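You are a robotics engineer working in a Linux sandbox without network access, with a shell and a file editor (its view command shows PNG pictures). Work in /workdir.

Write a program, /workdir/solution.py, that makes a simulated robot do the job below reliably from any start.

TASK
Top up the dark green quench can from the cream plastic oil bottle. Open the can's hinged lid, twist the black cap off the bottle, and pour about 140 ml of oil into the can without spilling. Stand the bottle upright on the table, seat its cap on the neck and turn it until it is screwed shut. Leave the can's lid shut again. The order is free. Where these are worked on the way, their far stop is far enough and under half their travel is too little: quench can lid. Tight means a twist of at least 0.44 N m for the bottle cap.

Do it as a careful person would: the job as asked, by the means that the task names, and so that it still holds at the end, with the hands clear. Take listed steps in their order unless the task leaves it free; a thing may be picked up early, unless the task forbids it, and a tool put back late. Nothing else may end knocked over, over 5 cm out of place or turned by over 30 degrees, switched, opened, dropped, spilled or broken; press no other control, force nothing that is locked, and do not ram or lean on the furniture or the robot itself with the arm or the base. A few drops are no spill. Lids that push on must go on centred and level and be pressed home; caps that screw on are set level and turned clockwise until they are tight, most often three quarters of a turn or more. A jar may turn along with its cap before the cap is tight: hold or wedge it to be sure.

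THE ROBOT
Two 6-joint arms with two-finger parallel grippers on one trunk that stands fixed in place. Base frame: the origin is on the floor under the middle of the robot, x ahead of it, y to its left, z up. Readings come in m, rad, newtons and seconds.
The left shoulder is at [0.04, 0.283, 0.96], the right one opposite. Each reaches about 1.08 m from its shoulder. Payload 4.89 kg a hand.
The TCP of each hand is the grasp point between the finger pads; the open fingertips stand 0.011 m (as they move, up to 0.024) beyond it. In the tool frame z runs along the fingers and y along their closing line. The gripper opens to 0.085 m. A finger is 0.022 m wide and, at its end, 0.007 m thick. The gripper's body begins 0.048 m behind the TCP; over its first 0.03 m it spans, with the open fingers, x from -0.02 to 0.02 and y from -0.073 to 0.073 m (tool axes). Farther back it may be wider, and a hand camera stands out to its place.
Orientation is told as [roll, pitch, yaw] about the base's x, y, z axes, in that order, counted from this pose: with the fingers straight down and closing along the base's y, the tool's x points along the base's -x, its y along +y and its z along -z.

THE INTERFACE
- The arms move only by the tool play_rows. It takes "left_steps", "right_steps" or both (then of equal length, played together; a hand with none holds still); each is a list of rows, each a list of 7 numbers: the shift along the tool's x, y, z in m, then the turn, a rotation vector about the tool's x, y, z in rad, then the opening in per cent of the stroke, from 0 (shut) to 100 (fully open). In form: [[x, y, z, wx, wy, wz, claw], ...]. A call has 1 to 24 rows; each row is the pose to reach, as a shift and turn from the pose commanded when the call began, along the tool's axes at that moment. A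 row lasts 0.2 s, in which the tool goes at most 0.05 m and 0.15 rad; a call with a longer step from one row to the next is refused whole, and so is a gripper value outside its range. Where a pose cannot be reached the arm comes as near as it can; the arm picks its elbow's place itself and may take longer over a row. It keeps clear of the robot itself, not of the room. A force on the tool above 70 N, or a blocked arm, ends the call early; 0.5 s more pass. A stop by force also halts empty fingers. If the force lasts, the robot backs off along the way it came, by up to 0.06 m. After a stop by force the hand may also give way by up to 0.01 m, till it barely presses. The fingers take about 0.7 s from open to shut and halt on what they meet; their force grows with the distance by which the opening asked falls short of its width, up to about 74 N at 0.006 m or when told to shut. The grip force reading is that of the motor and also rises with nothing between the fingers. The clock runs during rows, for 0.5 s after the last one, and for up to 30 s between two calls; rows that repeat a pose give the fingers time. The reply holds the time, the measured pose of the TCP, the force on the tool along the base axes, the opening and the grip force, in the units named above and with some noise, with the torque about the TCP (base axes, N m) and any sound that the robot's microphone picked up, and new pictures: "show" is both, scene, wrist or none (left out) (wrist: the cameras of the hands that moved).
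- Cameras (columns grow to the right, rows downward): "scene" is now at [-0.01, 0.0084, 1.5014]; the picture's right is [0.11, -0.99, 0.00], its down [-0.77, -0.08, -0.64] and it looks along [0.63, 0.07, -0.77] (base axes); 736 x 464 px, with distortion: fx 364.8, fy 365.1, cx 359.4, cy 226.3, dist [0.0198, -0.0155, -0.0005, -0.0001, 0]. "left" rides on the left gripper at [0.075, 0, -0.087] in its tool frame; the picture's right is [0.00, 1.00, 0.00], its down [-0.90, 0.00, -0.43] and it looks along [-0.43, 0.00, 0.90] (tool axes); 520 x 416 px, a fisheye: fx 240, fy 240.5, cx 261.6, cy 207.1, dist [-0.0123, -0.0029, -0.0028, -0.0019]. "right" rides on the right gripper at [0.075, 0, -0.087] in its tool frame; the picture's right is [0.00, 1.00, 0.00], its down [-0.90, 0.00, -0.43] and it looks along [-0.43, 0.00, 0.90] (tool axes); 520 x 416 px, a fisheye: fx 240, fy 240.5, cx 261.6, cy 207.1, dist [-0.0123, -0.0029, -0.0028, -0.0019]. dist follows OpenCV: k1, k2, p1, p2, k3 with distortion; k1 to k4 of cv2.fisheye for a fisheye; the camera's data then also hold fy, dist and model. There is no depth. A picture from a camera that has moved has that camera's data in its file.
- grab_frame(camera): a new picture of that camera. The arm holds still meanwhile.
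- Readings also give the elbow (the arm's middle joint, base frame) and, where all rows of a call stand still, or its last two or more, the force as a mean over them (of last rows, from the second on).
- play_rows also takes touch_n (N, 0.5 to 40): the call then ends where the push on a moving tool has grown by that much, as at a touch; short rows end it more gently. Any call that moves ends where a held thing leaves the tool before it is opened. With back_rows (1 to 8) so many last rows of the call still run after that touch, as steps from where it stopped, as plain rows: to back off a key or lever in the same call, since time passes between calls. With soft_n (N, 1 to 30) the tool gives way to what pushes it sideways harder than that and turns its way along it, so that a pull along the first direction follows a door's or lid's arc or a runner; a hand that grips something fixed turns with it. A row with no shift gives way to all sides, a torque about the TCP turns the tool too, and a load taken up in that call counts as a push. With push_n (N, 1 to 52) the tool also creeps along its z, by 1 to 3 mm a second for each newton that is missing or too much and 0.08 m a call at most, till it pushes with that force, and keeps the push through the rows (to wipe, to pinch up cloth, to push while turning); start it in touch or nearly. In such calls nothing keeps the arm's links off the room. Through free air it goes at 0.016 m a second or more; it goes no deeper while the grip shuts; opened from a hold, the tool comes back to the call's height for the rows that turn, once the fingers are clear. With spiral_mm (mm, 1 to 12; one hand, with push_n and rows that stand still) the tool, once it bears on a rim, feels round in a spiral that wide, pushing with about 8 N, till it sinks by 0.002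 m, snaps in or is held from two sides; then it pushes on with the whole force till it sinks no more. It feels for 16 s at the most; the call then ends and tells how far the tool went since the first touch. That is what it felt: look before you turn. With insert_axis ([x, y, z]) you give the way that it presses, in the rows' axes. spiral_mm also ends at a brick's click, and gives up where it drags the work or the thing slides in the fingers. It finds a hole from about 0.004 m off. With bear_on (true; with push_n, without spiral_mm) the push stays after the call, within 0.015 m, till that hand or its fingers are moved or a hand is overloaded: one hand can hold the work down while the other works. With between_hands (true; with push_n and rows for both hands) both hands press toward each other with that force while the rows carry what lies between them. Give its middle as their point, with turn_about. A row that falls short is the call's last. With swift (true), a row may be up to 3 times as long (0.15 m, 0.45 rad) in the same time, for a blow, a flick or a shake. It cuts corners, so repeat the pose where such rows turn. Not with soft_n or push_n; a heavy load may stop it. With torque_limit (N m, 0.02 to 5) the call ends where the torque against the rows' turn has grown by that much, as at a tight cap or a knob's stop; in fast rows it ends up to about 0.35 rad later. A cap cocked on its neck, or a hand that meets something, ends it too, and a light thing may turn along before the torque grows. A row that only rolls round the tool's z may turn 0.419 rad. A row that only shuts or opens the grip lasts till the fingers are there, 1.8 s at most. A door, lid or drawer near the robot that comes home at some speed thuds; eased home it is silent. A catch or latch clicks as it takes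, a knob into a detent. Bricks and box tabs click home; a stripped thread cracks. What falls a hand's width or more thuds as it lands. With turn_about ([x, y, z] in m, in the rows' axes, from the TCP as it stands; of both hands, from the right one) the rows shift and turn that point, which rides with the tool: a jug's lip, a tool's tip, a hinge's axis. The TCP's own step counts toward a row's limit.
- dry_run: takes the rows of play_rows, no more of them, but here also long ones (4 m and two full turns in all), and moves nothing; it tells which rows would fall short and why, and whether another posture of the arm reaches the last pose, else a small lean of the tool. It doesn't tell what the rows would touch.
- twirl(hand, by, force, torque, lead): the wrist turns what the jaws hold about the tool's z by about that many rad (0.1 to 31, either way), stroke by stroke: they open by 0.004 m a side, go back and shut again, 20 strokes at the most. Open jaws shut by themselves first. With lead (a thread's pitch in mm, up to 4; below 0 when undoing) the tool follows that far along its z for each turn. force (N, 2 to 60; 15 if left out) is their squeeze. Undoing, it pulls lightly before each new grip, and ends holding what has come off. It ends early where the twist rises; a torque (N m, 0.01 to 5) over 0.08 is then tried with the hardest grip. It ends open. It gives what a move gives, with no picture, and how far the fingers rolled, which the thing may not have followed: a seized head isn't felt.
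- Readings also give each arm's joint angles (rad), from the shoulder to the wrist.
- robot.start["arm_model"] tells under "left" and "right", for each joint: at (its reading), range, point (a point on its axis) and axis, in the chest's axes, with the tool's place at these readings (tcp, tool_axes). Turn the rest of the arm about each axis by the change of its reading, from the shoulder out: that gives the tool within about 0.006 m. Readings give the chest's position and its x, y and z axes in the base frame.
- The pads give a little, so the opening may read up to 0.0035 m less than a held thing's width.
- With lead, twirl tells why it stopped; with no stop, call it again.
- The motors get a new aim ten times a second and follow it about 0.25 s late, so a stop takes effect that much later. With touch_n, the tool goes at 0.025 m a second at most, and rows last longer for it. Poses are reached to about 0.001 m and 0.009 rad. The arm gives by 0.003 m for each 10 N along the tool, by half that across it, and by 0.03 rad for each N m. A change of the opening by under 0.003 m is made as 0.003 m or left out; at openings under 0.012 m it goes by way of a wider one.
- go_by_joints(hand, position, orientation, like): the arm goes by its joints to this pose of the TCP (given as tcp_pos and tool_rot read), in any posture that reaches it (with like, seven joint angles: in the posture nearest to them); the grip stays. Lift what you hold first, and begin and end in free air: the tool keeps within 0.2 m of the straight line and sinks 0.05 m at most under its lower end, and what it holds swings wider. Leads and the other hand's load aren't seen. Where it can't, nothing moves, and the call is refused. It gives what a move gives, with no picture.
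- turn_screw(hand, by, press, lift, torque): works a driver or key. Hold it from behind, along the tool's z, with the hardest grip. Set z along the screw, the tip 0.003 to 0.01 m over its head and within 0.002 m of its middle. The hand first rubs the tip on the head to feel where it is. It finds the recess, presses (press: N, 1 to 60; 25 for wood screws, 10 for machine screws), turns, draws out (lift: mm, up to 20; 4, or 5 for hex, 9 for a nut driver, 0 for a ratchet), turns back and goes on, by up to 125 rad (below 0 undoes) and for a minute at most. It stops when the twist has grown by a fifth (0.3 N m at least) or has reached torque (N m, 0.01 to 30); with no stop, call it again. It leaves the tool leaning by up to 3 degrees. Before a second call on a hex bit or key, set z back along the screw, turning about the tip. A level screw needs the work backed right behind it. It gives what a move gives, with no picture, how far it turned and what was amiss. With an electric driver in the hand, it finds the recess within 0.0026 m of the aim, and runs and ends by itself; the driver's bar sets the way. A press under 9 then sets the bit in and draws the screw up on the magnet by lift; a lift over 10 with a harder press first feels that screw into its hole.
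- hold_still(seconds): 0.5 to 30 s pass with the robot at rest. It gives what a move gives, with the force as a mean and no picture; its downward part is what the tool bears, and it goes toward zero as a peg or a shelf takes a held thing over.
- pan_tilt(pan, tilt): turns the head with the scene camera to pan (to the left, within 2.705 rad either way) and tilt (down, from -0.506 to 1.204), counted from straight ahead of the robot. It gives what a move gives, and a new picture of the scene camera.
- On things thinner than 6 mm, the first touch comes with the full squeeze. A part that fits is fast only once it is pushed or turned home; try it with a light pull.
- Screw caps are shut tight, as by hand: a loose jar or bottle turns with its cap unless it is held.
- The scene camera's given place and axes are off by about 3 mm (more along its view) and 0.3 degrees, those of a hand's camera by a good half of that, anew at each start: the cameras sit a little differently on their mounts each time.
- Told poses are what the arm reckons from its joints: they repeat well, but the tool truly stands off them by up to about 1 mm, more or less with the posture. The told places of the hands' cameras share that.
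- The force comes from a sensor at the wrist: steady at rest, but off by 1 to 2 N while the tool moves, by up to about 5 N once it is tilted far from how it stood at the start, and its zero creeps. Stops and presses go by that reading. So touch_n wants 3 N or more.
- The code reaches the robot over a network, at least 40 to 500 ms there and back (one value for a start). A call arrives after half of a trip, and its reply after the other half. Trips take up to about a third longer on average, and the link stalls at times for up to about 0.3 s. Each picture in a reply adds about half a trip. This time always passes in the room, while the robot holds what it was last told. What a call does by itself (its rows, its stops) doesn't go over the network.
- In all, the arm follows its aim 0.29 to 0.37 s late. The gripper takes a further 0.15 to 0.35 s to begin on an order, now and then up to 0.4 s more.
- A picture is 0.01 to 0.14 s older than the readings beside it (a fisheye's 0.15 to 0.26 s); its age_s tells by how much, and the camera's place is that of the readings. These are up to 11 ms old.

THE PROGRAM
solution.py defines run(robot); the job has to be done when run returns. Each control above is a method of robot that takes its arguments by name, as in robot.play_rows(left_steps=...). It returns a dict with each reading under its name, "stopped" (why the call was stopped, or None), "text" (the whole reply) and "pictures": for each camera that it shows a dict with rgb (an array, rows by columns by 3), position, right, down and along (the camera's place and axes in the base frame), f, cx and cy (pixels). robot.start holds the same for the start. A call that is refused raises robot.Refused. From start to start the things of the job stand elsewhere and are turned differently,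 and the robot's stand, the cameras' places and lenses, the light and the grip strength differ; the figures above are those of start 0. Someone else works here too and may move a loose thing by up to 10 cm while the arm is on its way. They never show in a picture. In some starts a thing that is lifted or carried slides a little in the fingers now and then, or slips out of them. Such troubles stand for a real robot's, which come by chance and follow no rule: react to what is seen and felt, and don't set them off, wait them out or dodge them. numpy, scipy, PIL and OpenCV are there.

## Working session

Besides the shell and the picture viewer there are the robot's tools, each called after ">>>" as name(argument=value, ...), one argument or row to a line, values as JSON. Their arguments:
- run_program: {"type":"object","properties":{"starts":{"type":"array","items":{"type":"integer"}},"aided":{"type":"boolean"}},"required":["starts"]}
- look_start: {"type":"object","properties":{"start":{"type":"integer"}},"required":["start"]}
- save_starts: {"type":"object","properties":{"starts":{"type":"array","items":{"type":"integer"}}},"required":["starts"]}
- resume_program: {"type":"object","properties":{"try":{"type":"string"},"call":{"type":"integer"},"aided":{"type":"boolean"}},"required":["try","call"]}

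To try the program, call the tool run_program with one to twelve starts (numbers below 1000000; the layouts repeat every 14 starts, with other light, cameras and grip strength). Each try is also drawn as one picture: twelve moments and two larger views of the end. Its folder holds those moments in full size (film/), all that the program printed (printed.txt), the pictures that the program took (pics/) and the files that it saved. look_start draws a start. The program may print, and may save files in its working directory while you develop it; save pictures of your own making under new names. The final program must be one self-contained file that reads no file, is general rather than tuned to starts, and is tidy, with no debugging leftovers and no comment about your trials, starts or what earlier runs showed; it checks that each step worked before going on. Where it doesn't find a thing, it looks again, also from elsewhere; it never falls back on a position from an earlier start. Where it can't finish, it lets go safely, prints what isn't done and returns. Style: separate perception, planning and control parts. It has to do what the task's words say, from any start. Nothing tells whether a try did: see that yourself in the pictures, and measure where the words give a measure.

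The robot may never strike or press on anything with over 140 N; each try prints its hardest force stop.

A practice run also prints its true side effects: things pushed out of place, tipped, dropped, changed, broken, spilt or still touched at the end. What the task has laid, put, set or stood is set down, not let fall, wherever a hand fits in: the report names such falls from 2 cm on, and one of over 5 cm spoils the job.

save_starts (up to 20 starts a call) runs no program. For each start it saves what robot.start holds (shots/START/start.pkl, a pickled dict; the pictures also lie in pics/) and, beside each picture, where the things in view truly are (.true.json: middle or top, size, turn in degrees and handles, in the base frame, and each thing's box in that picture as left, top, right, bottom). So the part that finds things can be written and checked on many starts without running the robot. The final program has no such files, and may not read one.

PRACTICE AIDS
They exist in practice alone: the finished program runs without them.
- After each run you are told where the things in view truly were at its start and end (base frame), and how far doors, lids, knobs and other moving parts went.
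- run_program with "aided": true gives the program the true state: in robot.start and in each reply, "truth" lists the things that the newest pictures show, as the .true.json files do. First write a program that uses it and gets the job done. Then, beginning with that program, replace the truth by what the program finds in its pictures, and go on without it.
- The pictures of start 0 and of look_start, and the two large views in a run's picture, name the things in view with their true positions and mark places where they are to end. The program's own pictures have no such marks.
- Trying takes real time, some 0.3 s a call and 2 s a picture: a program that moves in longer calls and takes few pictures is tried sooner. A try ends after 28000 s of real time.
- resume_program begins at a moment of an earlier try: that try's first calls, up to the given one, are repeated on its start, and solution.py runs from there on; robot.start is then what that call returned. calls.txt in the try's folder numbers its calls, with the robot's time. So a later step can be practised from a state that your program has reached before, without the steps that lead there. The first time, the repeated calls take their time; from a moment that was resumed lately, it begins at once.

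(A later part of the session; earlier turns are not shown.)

```bash
cd /workdir; ls -la src dev; cat src/a_head.py; cat src/b_see.py
```

```text
dev:
total 148
drwxr-xr-x 2 agent agent 4096 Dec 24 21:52 .
drwxr-xr-x 8 agent agent 4096 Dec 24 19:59 ..
-rw-r--r-- 1 agent agent  629 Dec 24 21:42 cal_bot.py
-rw-r--r-- 1 agent agent  748 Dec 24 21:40 cal_can.py
-rw-r--r-- 1 agent agent 1649 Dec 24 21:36 cal_fing.py
-rw-r--r-- 1 agent agent  995 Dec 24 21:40 cal_rim.py
-rw-r--r-- 1 agent agent 1496 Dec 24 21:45 cal_top.py
-rw-r--r-- 1 agent agent 2418 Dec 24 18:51 cam.py
-rw-r--r-- 1 agent agent 1937 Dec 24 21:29 common.py
-rw-r--r-- 1 agent agent 1483 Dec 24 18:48 e1.py
-rw-r--r-- 1 agent agent 2106 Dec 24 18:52 e2.py
-rw-r--r-- 1 agent agent 1729 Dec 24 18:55 e3.py
-rw-r--r-- 1 agent agent 2147 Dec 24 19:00 e4.py
-rw-r--r-- 1 agent agent 2398 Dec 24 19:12 e5.py
-rw-r--r-- 1 agent agent 6414 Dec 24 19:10 lib0.py
-rw-r--r-- 1 agent agent  676 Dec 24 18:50 mont.py
-rw-r--r-- 1 agent agent 1194 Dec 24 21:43 t_bot.py
-rw-r--r-- 1 agent agent  907 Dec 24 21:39 t_can.py
-rw-r--r-- 1 agent agent  584 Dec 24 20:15 t_flip.py
-rw-r--r-- 1 agent agent 1133 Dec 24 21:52 t_flow.py
-rw-r--r-- 1 agent agent  875 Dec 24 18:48 t_kin.py
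-rw-r--r-- 1 agent agent  814 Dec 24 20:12 t_lid.py
-rw-r--r-- 1 agent agent  629 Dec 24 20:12 t_lid2.py
-rw-r--r-- 1 agent agent  699 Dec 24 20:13 t_lid3.py
-rw-r--r-- 1 agent agent  596 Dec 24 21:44 t_oil.py
-rw-r--r-- 1 agent agent 1772 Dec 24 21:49 t_plan.py
-rw-r--r-- 1 agent agent  771 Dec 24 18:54 t_reach.py
-rw-r--r-- 1 agent agent  923 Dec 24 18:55 t_reach2.py
-rw-r--r-- 1 agent agent  922 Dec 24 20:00 t_scene.py
-rw-r--r-- 1 agent agent  904 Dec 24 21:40 t_w.py
-rw-r--r-- 1 agent agent 1177 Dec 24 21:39 v1.py
-rw-r--r-- 1 agent agent 9548 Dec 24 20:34 x1.py
-rw-r--r-- 1 agent agent 1157 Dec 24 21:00 x2.py
-rw-r--r-- 1 agent agent 3710 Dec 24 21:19 x3.py

src:
total 72
drwxr-xr-x 2 agent agent  4096 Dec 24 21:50 .
drwxr-xr-x 8 agent agent  4096 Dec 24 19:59 ..
-rw-r--r-- 1 agent agent  6161 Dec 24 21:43 a_head.py
-rw-r--r-- 1 agent agent  8408 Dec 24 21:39 b_see.py
-rw-r--r-- 1 agent agent 13075 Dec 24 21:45 b_see2.py
-rw-r--r-- 1 agent agent 20132 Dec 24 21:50 c_plan.py
-rw-r--r-- 1 agent agent  6512 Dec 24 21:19 d_control.py
"""Top up the quench can with about 140 ml of oil from the bottle, and shut both again.

Parts: geometry, perception (pictures -> places, oil level), planning (kinematics, clearance,
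paths), control (checked arm moves) and the job itself.
"""
import warnings
from contextlib import suppress
from copy import copy
from dataclasses import dataclass, replace

import cv2
import numpy as np
from numpy.lib.stride_tricks import sliding_window_view
from scipy.ndimage import gaussian_filter1d, map_coordinates
from scipy.optimize import least_squares
from scipy.spatial.distance import cdist
from scipy.spatial.transform import Rotation

# ======================================================================================
# The things of the job (m, rad, ml) and small geometry helpers
# ======================================================================================

TARGET_ML = 140.0

TABLE_Z = 0.79
TABLE_HALF = np.array([0.2675, 0.37])          # half depth (towards the wall), half width

CAN_RADIUS, CAN_BORE, RIM_Z = 0.0518, 0.0493, TABLE_Z + 0.18
LID_RADIUS, LID_Z, LID_STOP = 0.0544, RIM_Z + 0.0016, np.radians(105)
LID_HALF = 0.0016
HINGE_OUT, HINGE_Z = 0.059, RIM_Z + 0.004      # hinge axis: from the can's axis, height
PIN_RADIUS, PIN_HALF = 0.004, 0.0142
KNOB_OUT, KNOB_Z, KNOB_RADIUS = 0.030, RIM_Z + 0.030, 0.011

BOTTLE_RADIUS, BOTTLE_HEIGHT, MOUTH_RADIUS, MOUTH_BORE = 0.0352, 0.198, 0.0149, 0.0128
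BOTTLE_OUTLINE = np.array([[0.0, 0.033], [0.006, 0.035], [0.128, 0.035], [0.137, 0.0332],
                           [0.176, 0.0155], [0.198, MOUTH_RADIUS]])      # height, radius
RING_HEIGHT, RING_RADIUS = 0.1805, 0.0175      # the dark ring on the neck
CAP_RADIUS, CAP_HEIGHT, CAP_TOP = 0.0178, 0.0155, 0.201

UP = np.array([0.0, 0.0, 1.0])
TOOL_DOWN = np.diag([-1.0, 1.0, -1.0])
CAMERA_AT, CAMERA_TILT = np.array([0.075, 0.0, -0.087]), 0.445


class Trouble(Exception):
    """A step did not work."""


def unit(v):
    v = np.asarray(v, float)
    return v / np.linalg.norm(v, axis=-1, keepdims=True)


def norm(v):
    return float(np.linalg.norm(v))


def wrap(angle):
    return (angle + np.pi) % (2 * np.pi) - np.pi


def heading(angle):
    """Level unit vector(s) at an angle from the base's x."""
    return np.stack([np.cos(angle), np.sin(angle), np.zeros_like(angle, float)], -1)


def bearing(v):
    return float(np.arctan2(v[1], v[0]))


def at_height(xy, z):
    return np.insert(np.asarray(xy, float)[..., :2], 2, z, -1)


def turn(vector):
    """Rotation matrix of a rotation vector."""
    return cv2.Rodrigues(np.asarray(vector, float))[0]


def turn_of(matrix):
    return Rotation.from_matrix(matrix).as_rotvec()


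def spin(axis, angle):
    """Rotation matrices about x, y or z (0, 1 or 2)."""
    i, j = (axis + 1) % 3, (axis + 2) % 3
    matrix = np.zeros(np.shape(angle) + (3, 3))
    matrix[..., axis, axis] = 1.0
    matrix[..., i, i] = matrix[..., j, j] = np.cos(angle)
    matrix[..., j, i], matrix[..., i, j] = np.sin(angle), -np.sin(angle)
    return matrix


def frame(z, x_hint):
    """Axes (as columns) with this z, and x as near to the hint as can be."""
    z, x = np.broadcast_arrays(unit(z), np.asarray(x_hint, float))
    x = unit(x - z * np.sum(x * z, -1, keepdims=True))
    return np.stack([x, np.cross(z, x), z], -1)


def pose_at(point, axes):
    """Poses as 4 x 4 matrices."""
    pose = np.zeros(np.broadcast_shapes(np.shape(point)[:-1], np.shape(axes)[:-2]) + (4, 4))
    pose[..., :3, :3], pose[..., :3, 3], pose[..., 3, 3] = axes, point, 1.0
    return pose


def place(pose, local):
    """A point given in the pose's axes, in the base frame."""
    return pose[..., :3, 3] + (pose[..., :3, :3] @ np.asarray(local, float)[..., None])[..., 0]


def shifted(pose, by):
    return pose_at(pose[..., :3, 3] + by, pose[..., :3, :3])


def backed(pose, distance):
    """The pose drawn back along the fingers."""
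    return shifted(pose, -distance * pose[..., :3, 2])


def combinations(*choices):
    """One flat array for each list of choices, together holding every combination."""
    return [a.ravel() for a in np.meshgrid(*choices, indexing="ij")]


def from_rpy(rpy):
    return Rotation.from_euler("xyz", rpy).as_matrix() @ TOOL_DOWN


def to_rpy(matrix):
    with warnings.catch_warnings():
        warnings.simplefilter("ignore")
        return Rotation.from_matrix(matrix @ TOOL_DOWN).as_euler("xyz")


def bottle_radius(height):
    return np.interp(height, *BOTTLE_OUTLINE.T)


class Table:
    def __init__(self, centre, to_wall):
        self.centre = np.asarray(centre, float)
        self.axes = np.array([heading(to_wall)[:2], heading(to_wall + np.pi / 2)[:2]])

    def local(self, points):
        return (np.asarray(points)[..., :2] - self.centre) @ self.axes.T

    def margin(self, points):
        """How far inside the table's edge these points lie."""
        return (TABLE_HALF - np.abs(self.local(points))).min(-1)

    def grid(self, step, margin):
        a, b = (np.arange(-h + margin, h - margin + 1e-9, step) for h in TABLE_HALF)
        return self.centre + np.stack(np.meshgrid(a, b), -1).reshape(-1, 2) @ self.axes


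class Can:
    """The can's axis, the bearing of its hinge from that axis, and the lid's angle."""

    def __init__(self, xy, hinge=0.0, angle=0.0):
        self.xy, self.hinge, self.angle = np.asarray(xy, float), hinge, angle

    def opened(self, angle):
        return Can(self.xy, self.hinge, angle)

    @property
    def pivot(self):
        return at_height(self.xy, HINGE_Z) + HINGE_OUT * heading(self.hinge)

    @property
    def lid_axes(self):
        """Columns: from the knob towards the hinge, the hinge's axis, the lid's upper normal."""
        shut = frame(UP, heading(self.hinge))
        return turn(shut[:, 1] * self.angle) @ shut

    def on_lid(self, out, z):
        """The point of the lid that is `out` from the can's axis at height z when it is shut."""
        return self.pivot + self.lid_axes @ np.array([-HINGE_OUT - out, 0.0, z - HINGE_Z])

    @property
    def knob(self):
        return self.on_lid(KNOB_OUT, KNOB_Z)

    @property
    def lid_centre(self):
        return self.on_lid(0.0, LID_Z)


# ======================================================================================
# Perception
# ======================================================================================

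class View:
    """A picture with its camera. Colours are logarithms, so a cast or gain is only an offset."""

    def __init__(self, picture):
        self.rgb = np.asarray(picture["rgb"])
        self.eye = np.asarray(picture["position"], float)
        u, _, v = np.linalg.svd(np.column_stack([picture[k] for k in ("right", "down", "along")]))
        self.axes = u @ v
        self.focal = np.array([picture["f"], picture.get("fy", picture["f"])], float)
        self.middle = np.array([picture["cx"], picture["cy"]], float)
        self.dist = np.append(np.asarray(picture.get("dist", []), float), np.zeros(5))
        self.fisheye = picture.get("model") == "fisheye"
        self.log = np.log(cv2.GaussianBlur(self.rgb.astype(np.float32), (0, 0), 0.7) + 10.0)

    def seen_from(self, eye):
        view = copy(self)
        view.eye = eye
        return view

    def pixels(self, points):
        """Where points show, and whether they are inside the picture."""
        c = (np.asarray(points, float) - self.eye) @ self.axes
        k, radial = self.dist, np.hypot(c[..., 0], c[..., 1]) + 1e-12
        off_axis = np.arctan2(radial, c[..., 2])
        if self.fisheye:
            t2 = off_axis ** 2
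            bent = off_axis * (1 + t2 * (k[0] + t2 * (k[1] + t2 * (k[2] + t2 * k[3]))))
            flat = c[..., :2] * (bent / radial)[..., None]
        else:
            x, y = (c[..., i] / np.maximum(c[..., 2], 1e-6) for i in (0, 1))
            r2 = x * x + y * y
            gain = 1 + r2 * (k[0] + r2 * (k[1] + r2 * k[4]))
            flat = np.stack([x * gain + 2 * k[2] * x * y + k[3] * (r2 + 2 * x * x),
                             y * gain + 2 * k[3] * x * y + k[2] * (r2 + 2 * y * y)], -1)
        uv = flat * self.focal + self.middle
        size = np.array(self.rgb.shape[1::-1])
        return uv, (off_axis < 1.05) & np.all((uv > 1) & (uv < size - 2), -1)

    def sample(self, uv):
        """Log colours at pixels."""
        where = [uv[..., 1].ravel(), uv[..., 0].ravel()]
        return np.stack([map_coordinates(self.log[..., i], where, order=1, mode="nearest")
                         for i in range(3)], -1).reshape(*uv.shape[:-1], 3)

    def colours(self, points):
        """Log colours at points in space; NaN outside the picture."""
        uv, inside = self.pixels(points)
        return np.where(inside[..., None], self.sample(uv), np.nan)

    def trace(self, line):
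        """Pixels of a line in space, its normals in the picture, and which of its points show."""
        uv, inside = self.pixels(line)
        return uv, unit(np.gradient(uv, axis=-2)[..., ::-1] * [1, -1] + 1e-9), inside

    def across(self, points, axis=UP):
        """Unit vectors at the points, square to both the line of sight and the axis."""
        return unit(np.cross(np.asarray(points) - self.eye, axis))


def brightness(c):
    return c.mean(-1)


def redness(c):
    return c[..., 0] - c[..., 2]


def greenness(c):
    return c[..., 1] - c[..., 0]


def share(values, scale):
    """Mean over the last axis of values/scale, each counted within -1..1 and unseen ones as 0."""
    return np.nan_to_num(np.clip(values / scale, -1, 1)).mean(-1)


def best_place(score, places, step):
    """The best of these places, sharpened on a finer grid, and its score."""
    best = places[np.argmax(score(places))]
    ticks = np.linspace(-step, step, 9)
    near = best + np.stack(np.meshgrid(ticks, ticks), -1).reshape(-1, 2)
    values = score(near)
    return near[np.argmax(values)], float(values.max())


def find_table(views):
    """The brown rectangle whose edge stands out best from the wall and floor round it."""
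    ticks = np.linspace(-0.92, 0.92, 12)
    outward = np.repeat([[1.0, 0.0], [-1.0, 0.0], [0.0, 1.0], [0.0, -1.0]], len(ticks), 0)
    edge = (outward + np.tile(ticks, 4)[:, None] * outward[:, ::-1]) * TABLE_HALF

    def score(centres, angle, gap):
        axes = Table((0, 0), angle).axes
        total = 0.0
        for view in views:
            inner, outer = (view.colours(np.insert(centres[:, None] + (edge + s * gap * outward) @ axes,
                                                   2, TABLE_Z, -1)) for s in (-1, 1))
            total = total + share(redness(inner - outer) - greenness(inner - outer), 0.15)
        return total / len(views)

    def search(xs, ys, angles, gap):
        centres = np.stack(np.meshgrid(xs, ys), -1).reshape(-1, 2)
        values = np.array([score(centres, angle, gap) for angle in angles])
        i, j = np.unravel_index(np.argmax(values), values.shape)
        return centres[j], angles[i], values[i, j]

    centre, angle, value = search(np.arange(0.55, 1.05, 0.025), np.arange(-0.45, 0.46, 0.025),
                                  np.radians(np.arange(-75, 76, 7.5)), 0.03)
    for reach, sweep, gap in ((0.03, 0.1, 0.014), (0.008, 0.025, 0.007)):
        ticks9 = np.linspace(-1, 1, 9)
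        centre, angle, value = search(centre[0] + reach * ticks9, centre[1] + reach * ticks9,
                                      angle + sweep * ticks9, gap)
    return (Table(centre, angle), value) if value > 0.3 else (None, value)


def table_colour(view, table):
    return np.nanmedian(view.colours(np.insert(table.grid(0.03, 0.02), 2, TABLE_Z, -1)), 0)


def upright_samples(view, places, heights, offsets):
    """Colours on the cross-sections of things that stand at the places: [place, sample, rgb]."""
    feet = np.insert(places, 2, TABLE_Z, -1)
    side = view.across(feet)
    return view.colours(feet[:, None] + np.outer(heights, UP) + side[:, None] * np.asarray(offsets)[:, None])


def spot_bottle(view, table):
    """Rough place of the capped bottle: a bright outline with a dark top."""
    ground = brightness(table_colour(view, table))
    heights = np.tile(np.linspace(0.01, 0.16, 8), 2)
    sides = np.repeat([-1.0, 1.0], 8)

    def score(places):
        def level(h, offsets):
            return brightness(upright_samples(view, places, h, offsets))
        inner = level(heights, sides * (bottle_radius(heights) - 0.006))
        outer = level(heights, sides * (bottle_radius(heights) + 0.006))
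        neck = level(np.full(3, 0.158), np.array([-0.008, 0, 0.008]))
        cap = level(np.full(3, 0.199), np.array([-0.008, 0, 0.008]))
        return (share(inner - ground, 1.0) + share(inner - outer, 1.0) + 0.5 * share(neck - cap, 1.2)) / 2.5

    place, value = best_place(score, table.grid(0.008, 0.0), 0.008)
    return (place, value) if value > 0.5 else (None, value)


def spot_can(view, table):
    """Rough place of the can: a green outline, darker than the table."""
    ground = table_colour(view, table)
    heights = np.tile(np.linspace(0.03, 0.18, 7), 2)
    sides = np.repeat([-1.0, 1.0], 7)

    def green(c):
        return greenness(c) + 0.5 * (c[..., 1] - c[..., 2]) - 0.15 * brightness(c)

    def score(places):
        inner, outer = (upright_samples(view, places, heights, sides * (CAN_RADIUS + d)) for d in (-0.01, 0.012))
        feet = np.insert(places, 2, TABLE_Z, -1)[:, None]
        away = heading(np.arctan2(*(feet - view.eye)[..., 1::-1].transpose(2, 0, 1)) + np.linspace(-1, 1, 7))
        top, past = (view.colours(feet + (LID_Z - TABLE_Z) * UP + (LID_RADIUS + d) * away) for d in (-0.012, 0.014))
        foot, before = (view.colours(feet - r * away) for r in (0.048, 0.09))
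        ends = share(green(top - past), 0.2) + share(green(foot - before), 0.3)
        return (share(green(inner - ground), 0.3) + share(green(inner - outer), 0.25) + 0.5 * ends) / 3

    place, value = best_place(score, table.grid(0.008, 0.02), 0.008)
    return (place, value) if value > 0.45 else (None, value)


def spot_tins(view, table):
    """Places of low, strongly yellow things on the table."""
    places = table.grid(0.005, 0.015)
    c = view.colours(np.insert(places, 2, TABLE_Z + 0.022, -1)) - table_colour(view, table)
    hits = places[np.nan_to_num(c[:, :2].mean(-1) - c[:, 2]) > 0.33]
    found = []
    while len(hits) >= 12:
        crowd = np.linalg.norm(hits[:, None] - hits, axis=-1) < 0.05
        group = crowd[np.argmax(crowd.sum(1))]
        if group.sum() < 12:
            break
        found.append(hits[group].mean(0))
        hits = hits[~group]
    return found
```

```bash
cd /workdir; cat src/b_see2.py
```

```text
TONES = np.array([[0.2, 0.2, 0.2], [-1.5, 3.0, -1.5], [1.5, 0.0, -1.5]]).T    # edges in light and in hue


def contrast(view, lines, gap):
    """How much of the lines runs between unlike colours `gap` pixels to either side, from 0 to 1."""
    parts = []
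    for line in lines:
        uv, normal, inside = view.trace(line)
        step = (view.sample(uv + gap * normal) - view.sample(uv - gap * normal)) @ TONES
        parts.append(np.where(inside, np.tanh(np.linalg.norm(step, axis=-1) / 0.4), 0.3))
    return np.concatenate(parts, -1).mean(-1)


def nearest_edges(view, line, reach):
    """For each point of the line: the pixel of the clearest edge within reach, its normal, its weight."""
    uv, normal, inside = view.trace(line)
    offsets = np.arange(-reach - 2, reach + 2.01, 0.25)
    tones = view.sample(uv[:, None] + offsets[:, None] * normal[:, None]) @ TONES
    slope = gaussian_filter1d(gaussian_filter1d(tones, 0.8, axis=0), 2.0, axis=1, order=1, mode="nearest")
    strength = 4 * np.linalg.norm(slope, axis=-1)
    peak = (strength >= np.roll(strength, 1, 1)) & (strength >= np.roll(strength, -1, 1)) & (np.abs(offsets) <= reach)
    strength = np.tanh(strength * peak / 0.15)
    best = np.argmax(strength * np.exp(-0.5 * (offsets / reach) ** 2), 1)
    return uv + offsets[best, None] * normal, normal, inside * np.minimum(2 * strength[np.arange(len(uv)), best], 1)


def fit_outline(view, outline, guess, leeway, reaches=(6, 3, 2)):
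    """The values, within about `leeway` of the guess, that lay outline(values) on the picture's edges.

    An outline is a list of lines in space. Also returns the share of it that has an edge within a pixel.
    """
    def misses(steps):
        return np.sum((view.pixels(np.concatenate(outline(guess + steps * leeway)))[0] - edges) * normals, -1)

    guess, leeway, steps = np.asarray(guess, float), np.asarray(leeway, float), np.zeros(len(guess))
    for reach in reaches:
        found = [nearest_edges(view, line, reach) for line in outline(guess + steps * leeway)]
        edges, normals, weights = (np.concatenate(part) for part in zip(*found))
        steps = least_squares(lambda steps: np.append(weights * misses(steps), steps / 2), steps,
                              loss="cauchy", f_scale=reach / 4, max_nfev=12).x
    return guess + steps * leeway, np.sum((np.abs(misses(steps)) < 1) & (weights > 0.5)) / max(np.sum(weights > 0), 20)


def arc(centre, axes, radius, count, half_span=np.pi):
    """Points of a circle in the plane of the first two axes, to either side of the first."""
    return centre + radius * heading(np.linspace(-half_span, half_span, count)) @ axes.T


def square_grid(reach, step):
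    ticks = np.arange(-reach, reach + 1e-9, step)
    return np.stack(np.meshgrid(ticks, ticks), -1).reshape(-1, 2)


def slide_over(view, lines, reach, bonus):
    """The level shift within reach that lays the lines on edges best; `bonus` adds to each shift's score."""
    def score(shifts):
        shifts = at_height(shifts, 0.0)[:, None]
        return contrast(view, [line[::2] + shifts for line in lines], 3.0) + bonus(shifts)

    return best_place(score, square_grid(reach, 0.003), 0.003)[0]


def can_outline(can, eye):
    """The lid's edge, the hinge's pin, and the knob or the rim, whichever shows."""
    axes = can.lid_axes
    beside = PIN_RADIUS * unit(np.cross(can.pivot - eye, axes[:, 1]))
    pin = can.pivot + np.outer(np.linspace(-0.8, 0.8, 8), PIN_HALF * axes[:, 1])
    ends = [can.pivot + s * PIN_HALF * axes[:, 1] + np.outer(np.linspace(-0.5, 0.5, 4), beside) for s in (-1, 1)]
    edge = arc(can.lid_centre, axes * [-1, 1, 1], LID_RADIUS, 80, 2.8)
    facing = np.sum((edge - can.lid_centre) * (edge - eye), -1) * ((eye - edge) @ axes[:, 2])
    lines = [edge + np.outer(np.sign(facing), LID_HALF * axes[:, 2]), pin + beside, pin - beside] + ends
    if can.angle > 0.5:
        return lines + [rim_outline(can)]
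    return lines + [arc(can.knob, frame(eye - can.knob, axes[:, 0]), KNOB_RADIUS, 32)]


def rim_outline(can):
    return arc(at_height(can.xy, RIM_Z), frame(UP, -heading(can.hinge)), CAN_RADIUS, 80, 2.8)


def segment(a, b, count):
    """Points along a straight edge, short of its corners."""
    return np.add(a, np.outer(np.linspace(0.15, 0.85, count), np.subtract(b, a)))


def finger_outline(hand):
    """The light strip on each of the fully open fingers, and the far edges of its pad."""
    lines, tip, root = [], 0.0088, -0.0259
    for side in (-1, 1):
        inner, outer, pad = side * np.array([0.0441, 0.0497, 0.0416])
        a, b, c, d = ((0.0109, y, z) for y, z in ((inner, root), (inner, tip), (outer, tip), (outer, root)))
        e, f, g = (0.0109, pad, tip), (-0.0084, pad, tip), (-0.0084, pad, root)
        lines += [place(hand, segment(*edge)) for edge in
                  ((a, b, 12), (d, c, 12), (b, c, 4), (a, d, 4), (e, f, 6), (f, g, 10))]
    return lines


def see_mount(view, hand):
    """Where a hand's camera truly sits in the tool's axes, judged by the open fingers; None if unclear."""
    lines = finger_outline(hand)
    inner, outer = (np.concatenate(lines[k::6]) for k in (0, 1))
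    ticks = np.arange(-7, 8) / 1000
    shifts = (np.column_stack(combinations(ticks, ticks, 2 * ticks)) @ view.axes.T)[:, None]
    strip, pad = (brightness(view.colours(outer + k * (inner - outer) + shifts)) for k in (0.5, 1.5))
    rough = shifts[np.argmax(share(strip - pad, 0.5) + 2 * contrast(view, [line + shifts for line in lines], 1.5)), 0]
    shift, support = fit_outline(view, lambda by: [line + by for line in lines], rough, np.full(3, 0.003), (3, 2, 2))
    return place(np.linalg.inv(hand), view.eye - shift) if support > 0.8 else None


def fit_can(view, can):
    """The can near this guess, or None. A shut lid is taken to stay shut."""
    values, support = fit_outline(view, lambda v: can_outline(Can(v[:2], v[2], v[3]), view.eye),
                                  [*can.xy, can.hinge, can.angle], [0.005, 0.005, 0.1, 0.1 * (can.angle > 0)])
    LOG.append(support)
    return Can(values[:2], wrap(values[2]), values[3]) if support > 0.6 else None


def see_shut_can(view, near, reach):
    """The can with its lid shut, seen from above within reach of a place; None if it is not there."""
    edge, inner = (arc(at_height(near, LID_Z), np.eye(3), r, n) for r, n in ((LID_RADIUS, 64), (0.044, 12)))
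    xy = near + slide_over(view, [edge], reach, lambda by: 0.3 * share(greenness(view.colours(inner + by)), 0.15))
    cans = [Can(xy, hinge) for hinge in np.radians(np.arange(0, 360, 2))]
    return fit_can(view, max(cans, key=lambda can: contrast(view, can_outline(can, view.eye)[1:], 2.0)))


def see_open_can(view, can, reach):
    """The can with its lid open, within reach of where it was; None if it is not there."""
    xy = can.xy + slide_over(view, [rim_outline(can)], reach, lambda by: 0.0)
    cans = [Can(xy, can.hinge + by, angle) for by, angle in
            zip(*combinations(np.radians(np.arange(-30, 31, 3)), np.radians(np.arange(75, 106, 2))))]
    return fit_can(view, max(cans, key=lambda can: contrast(view, can_outline(can, view.eye)[:1], 3.0)))


def bottle_outline(pose, eye, capped, standing):
    """Flanks, neck ring and top of bottles at these poses (origin at the foot, z up the axis)."""
    local = place(np.linalg.inv(pose), eye)[..., None, :]
    towards, distance = np.arctan2(local[..., 1], local[..., 0]), np.hypot(local[..., 0], local[..., 1])

    def line(angles, radii, heights):
        return place(pose[..., None, :, :], np.reshape(radii, (-1, 1)) * heading(towards + angles)
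                     + np.outer(heights, UP))

    def flanks(heights, radii, count):
        slope = (radii[1] - radii[0]) / (heights[1] - heights[0])
        h, r = np.linspace(*heights, count), np.linspace(*radii, count)
        angles = np.arccos(np.clip((r - slope * (h - local[..., 2])) / distance, -1, 1))
        return [line(side * angles, r, h) for side in (-1, 1)]

    def hoop(height, radius, count=10, far=0.0):
        return line(np.linspace(-1.1, 1.1, count) + np.pi * far, radius, height)

    top, radius = (B[0], B[1]) if capped else (B[2], B[3])
    lines = flanks((0.02, 0.128), (B[4],) * 2, 24) if standing else flanks((0.112, 0.13), (B[4],) * 2, 6)
    lines += flanks((0.144, 0.17), (B[5], B[6]), 12) + flanks((0.188, 0.196), (radius,) * 2, 6)
    lines += [hoop(top, radius, far=local[..., 2] > top), hoop(B[7], B[8])]
    lines.append(hoop(B[9], radius) if capped else hoop(B[10], B[8]))
    return lines + [hoop(B[11], B[4] - 0.001, 16)] * standing


def likeliest_bottle(view, poses, capped, standing):
    """Of these poses, the one whose outline has edges, a bright shoulder and a dark ring."""
    lines = bottle_outline(poses, view.eye, capped, standing)
    shoulder, ring = (view.colours(points) for points in (0.7 * lines[2] + 0.3 * lines[3], lines[7]))
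    light = np.nan_to_num(brightness(shoulder)) - np.median(brightness(view.log))
    return np.argmax(contrast(view, lines, 2.5) + 0.3 * share(light, 0.5))


def see_standing_bottle(view, near, reach, capped):
    """The place of the bottle that stands within reach of `near`, seen from the side; None if it is not there."""
    def upright(xy):
        return pose_at(at_height(xy, TABLE_Z), np.eye(3))

    for span, step in ((reach, 0.005), (0.01, 0.002)):
        places = near + square_grid(span, step)
        near = places[likeliest_bottle(view, upright(places), capped, True)]
    xy, support = fit_outline(view, lambda xy: bottle_outline(upright(xy), view.eye, capped, True), near, [0.005] * 2)
    LOG.append(support)
    return xy if support > 0.55 else None


def see_held_bottle(view, hand, capped):
    """The bottle's pose in the axes of the hand that holds it; None if it is not there."""
    def in_hand(values):
        slide, sideways, depth, pitch, roll = np.moveaxis(values, -1, 0)
        axes = spin(1, pitch) @ spin(2, roll) @ frame([1, 0, 0], [0, 0, 1])
        return pose_at(np.stack([0 * depth, sideways, depth], -1) - (GRIP_HEIGHT + slide)[..., None] * axes[..., 2], axes)

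    tries = np.column_stack(combinations(np.arange(-0.012, 0.05, 0.0015), [0.0], np.arange(-0.015, 0.016, 0.005),
                                         np.arange(-0.3, 0.31, 0.06), [0.0]))
    guess = tries[likeliest_bottle(view, hand @ in_hand(tries), capped, False)]
    values, support = fit_outline(view, lambda v: bottle_outline(hand @ in_hand(v), view.eye, capped, False),
                                  guess, [0.004, 0.001, 0.005, 0.08, 0.01])
    LOG.append(support); LOG2.append(values)
    return in_hand(values) if support > 0.55 else None
B=[.201,.0178,.198,.0149,.0352,.0297,.0166,.1802,.0175,.1855,.1823,.004]


def see_bottle_top(view, near, capped):
    """The place of the cap, or of the open mouth, seen from straight above; None if it is not there."""
    height, radius = (CAP_TOP, CAP_RADIUS - 0.0005) if capped else (RING_HEIGHT, MOUTH_BORE)

    def circle(xy, r=radius):
        return arc(at_height(xy, TABLE_Z + height), np.eye(3), r, 48)

    def darker_inside(by):
        return share(brightness(view.colours(circle(near, radius + 0.0012) + by)
                                - view.colours(circle(near, radius - 0.003) + by)), 0.8)

    guess = near + slide_over(view, [circle(near)], 0.03, darker_inside)
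    xy, support = fit_outline(view, lambda xy: [circle(xy)], guess, [0.003] * 2, (4, 2, 2))
    LOG.append(support)
    return xy if support > 0.6 and darker_inside(at_height(xy - near, 0.0)) > 0.5 else None


def see_oil_depth(view, can):
    """How far below the rim the oil meets the can's far wall; None if that line is unclear."""
    centre, step, band = at_height(can.xy, RIM_Z), 0.00025, 10
    axes = frame(UP, centre - view.eye)

    def green_step(radius, depths, sign):
        """Where the green wall begins or ends, how clearly, and at which bearings that shows."""
        points = arc(centre, axes, radius, 90, 0.9) - depths[:, None, None] * UP
        crossing = points + (view.eye - points) * (RIM_Z - points[..., 2:]) / (view.eye[2] - points[..., 2:])
        hidden = (np.linalg.norm(crossing - centre, axis=-1) > CAN_BORE - 0.002) & (depths[:, None] > 0.008)
        green = np.where(hidden | ~bearings, np.nan, view.colours(points) @ [-0.5, 1.0, -0.5])
        bands = sliding_window_view(green, band, 0).mean(-1)
        rise = sign * (bands[band:] - bands[:-band])
        score = share(rise, 0.25)
        best = np.argmax(score)
        peak = np.maximum(score - 0.7 * score[best], 0) * (np.abs(np.arange(len(score)) - best) < band) + 1e-12
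        return (np.average(depths[band:band + len(score)], weights=peak), score[best], np.isfinite(rise[best]))

    bearings = np.ones(90, bool)
    oil, clearness, bearings = green_step(CAN_BORE, np.arange(0.001, 0.09, step), -1)
    rim, rim_clearness, _ = green_step(CAN_RADIUS, np.arange(-0.008, 0.008, step), 1)
    LOG.append(clearness); LOG.append(rim_clearness); LOG2.append([rim])
    return oil - rim if min(clearness, 2 * rim_clearness) > 0.05 else None
LOG=[]; LOG2=[]
```

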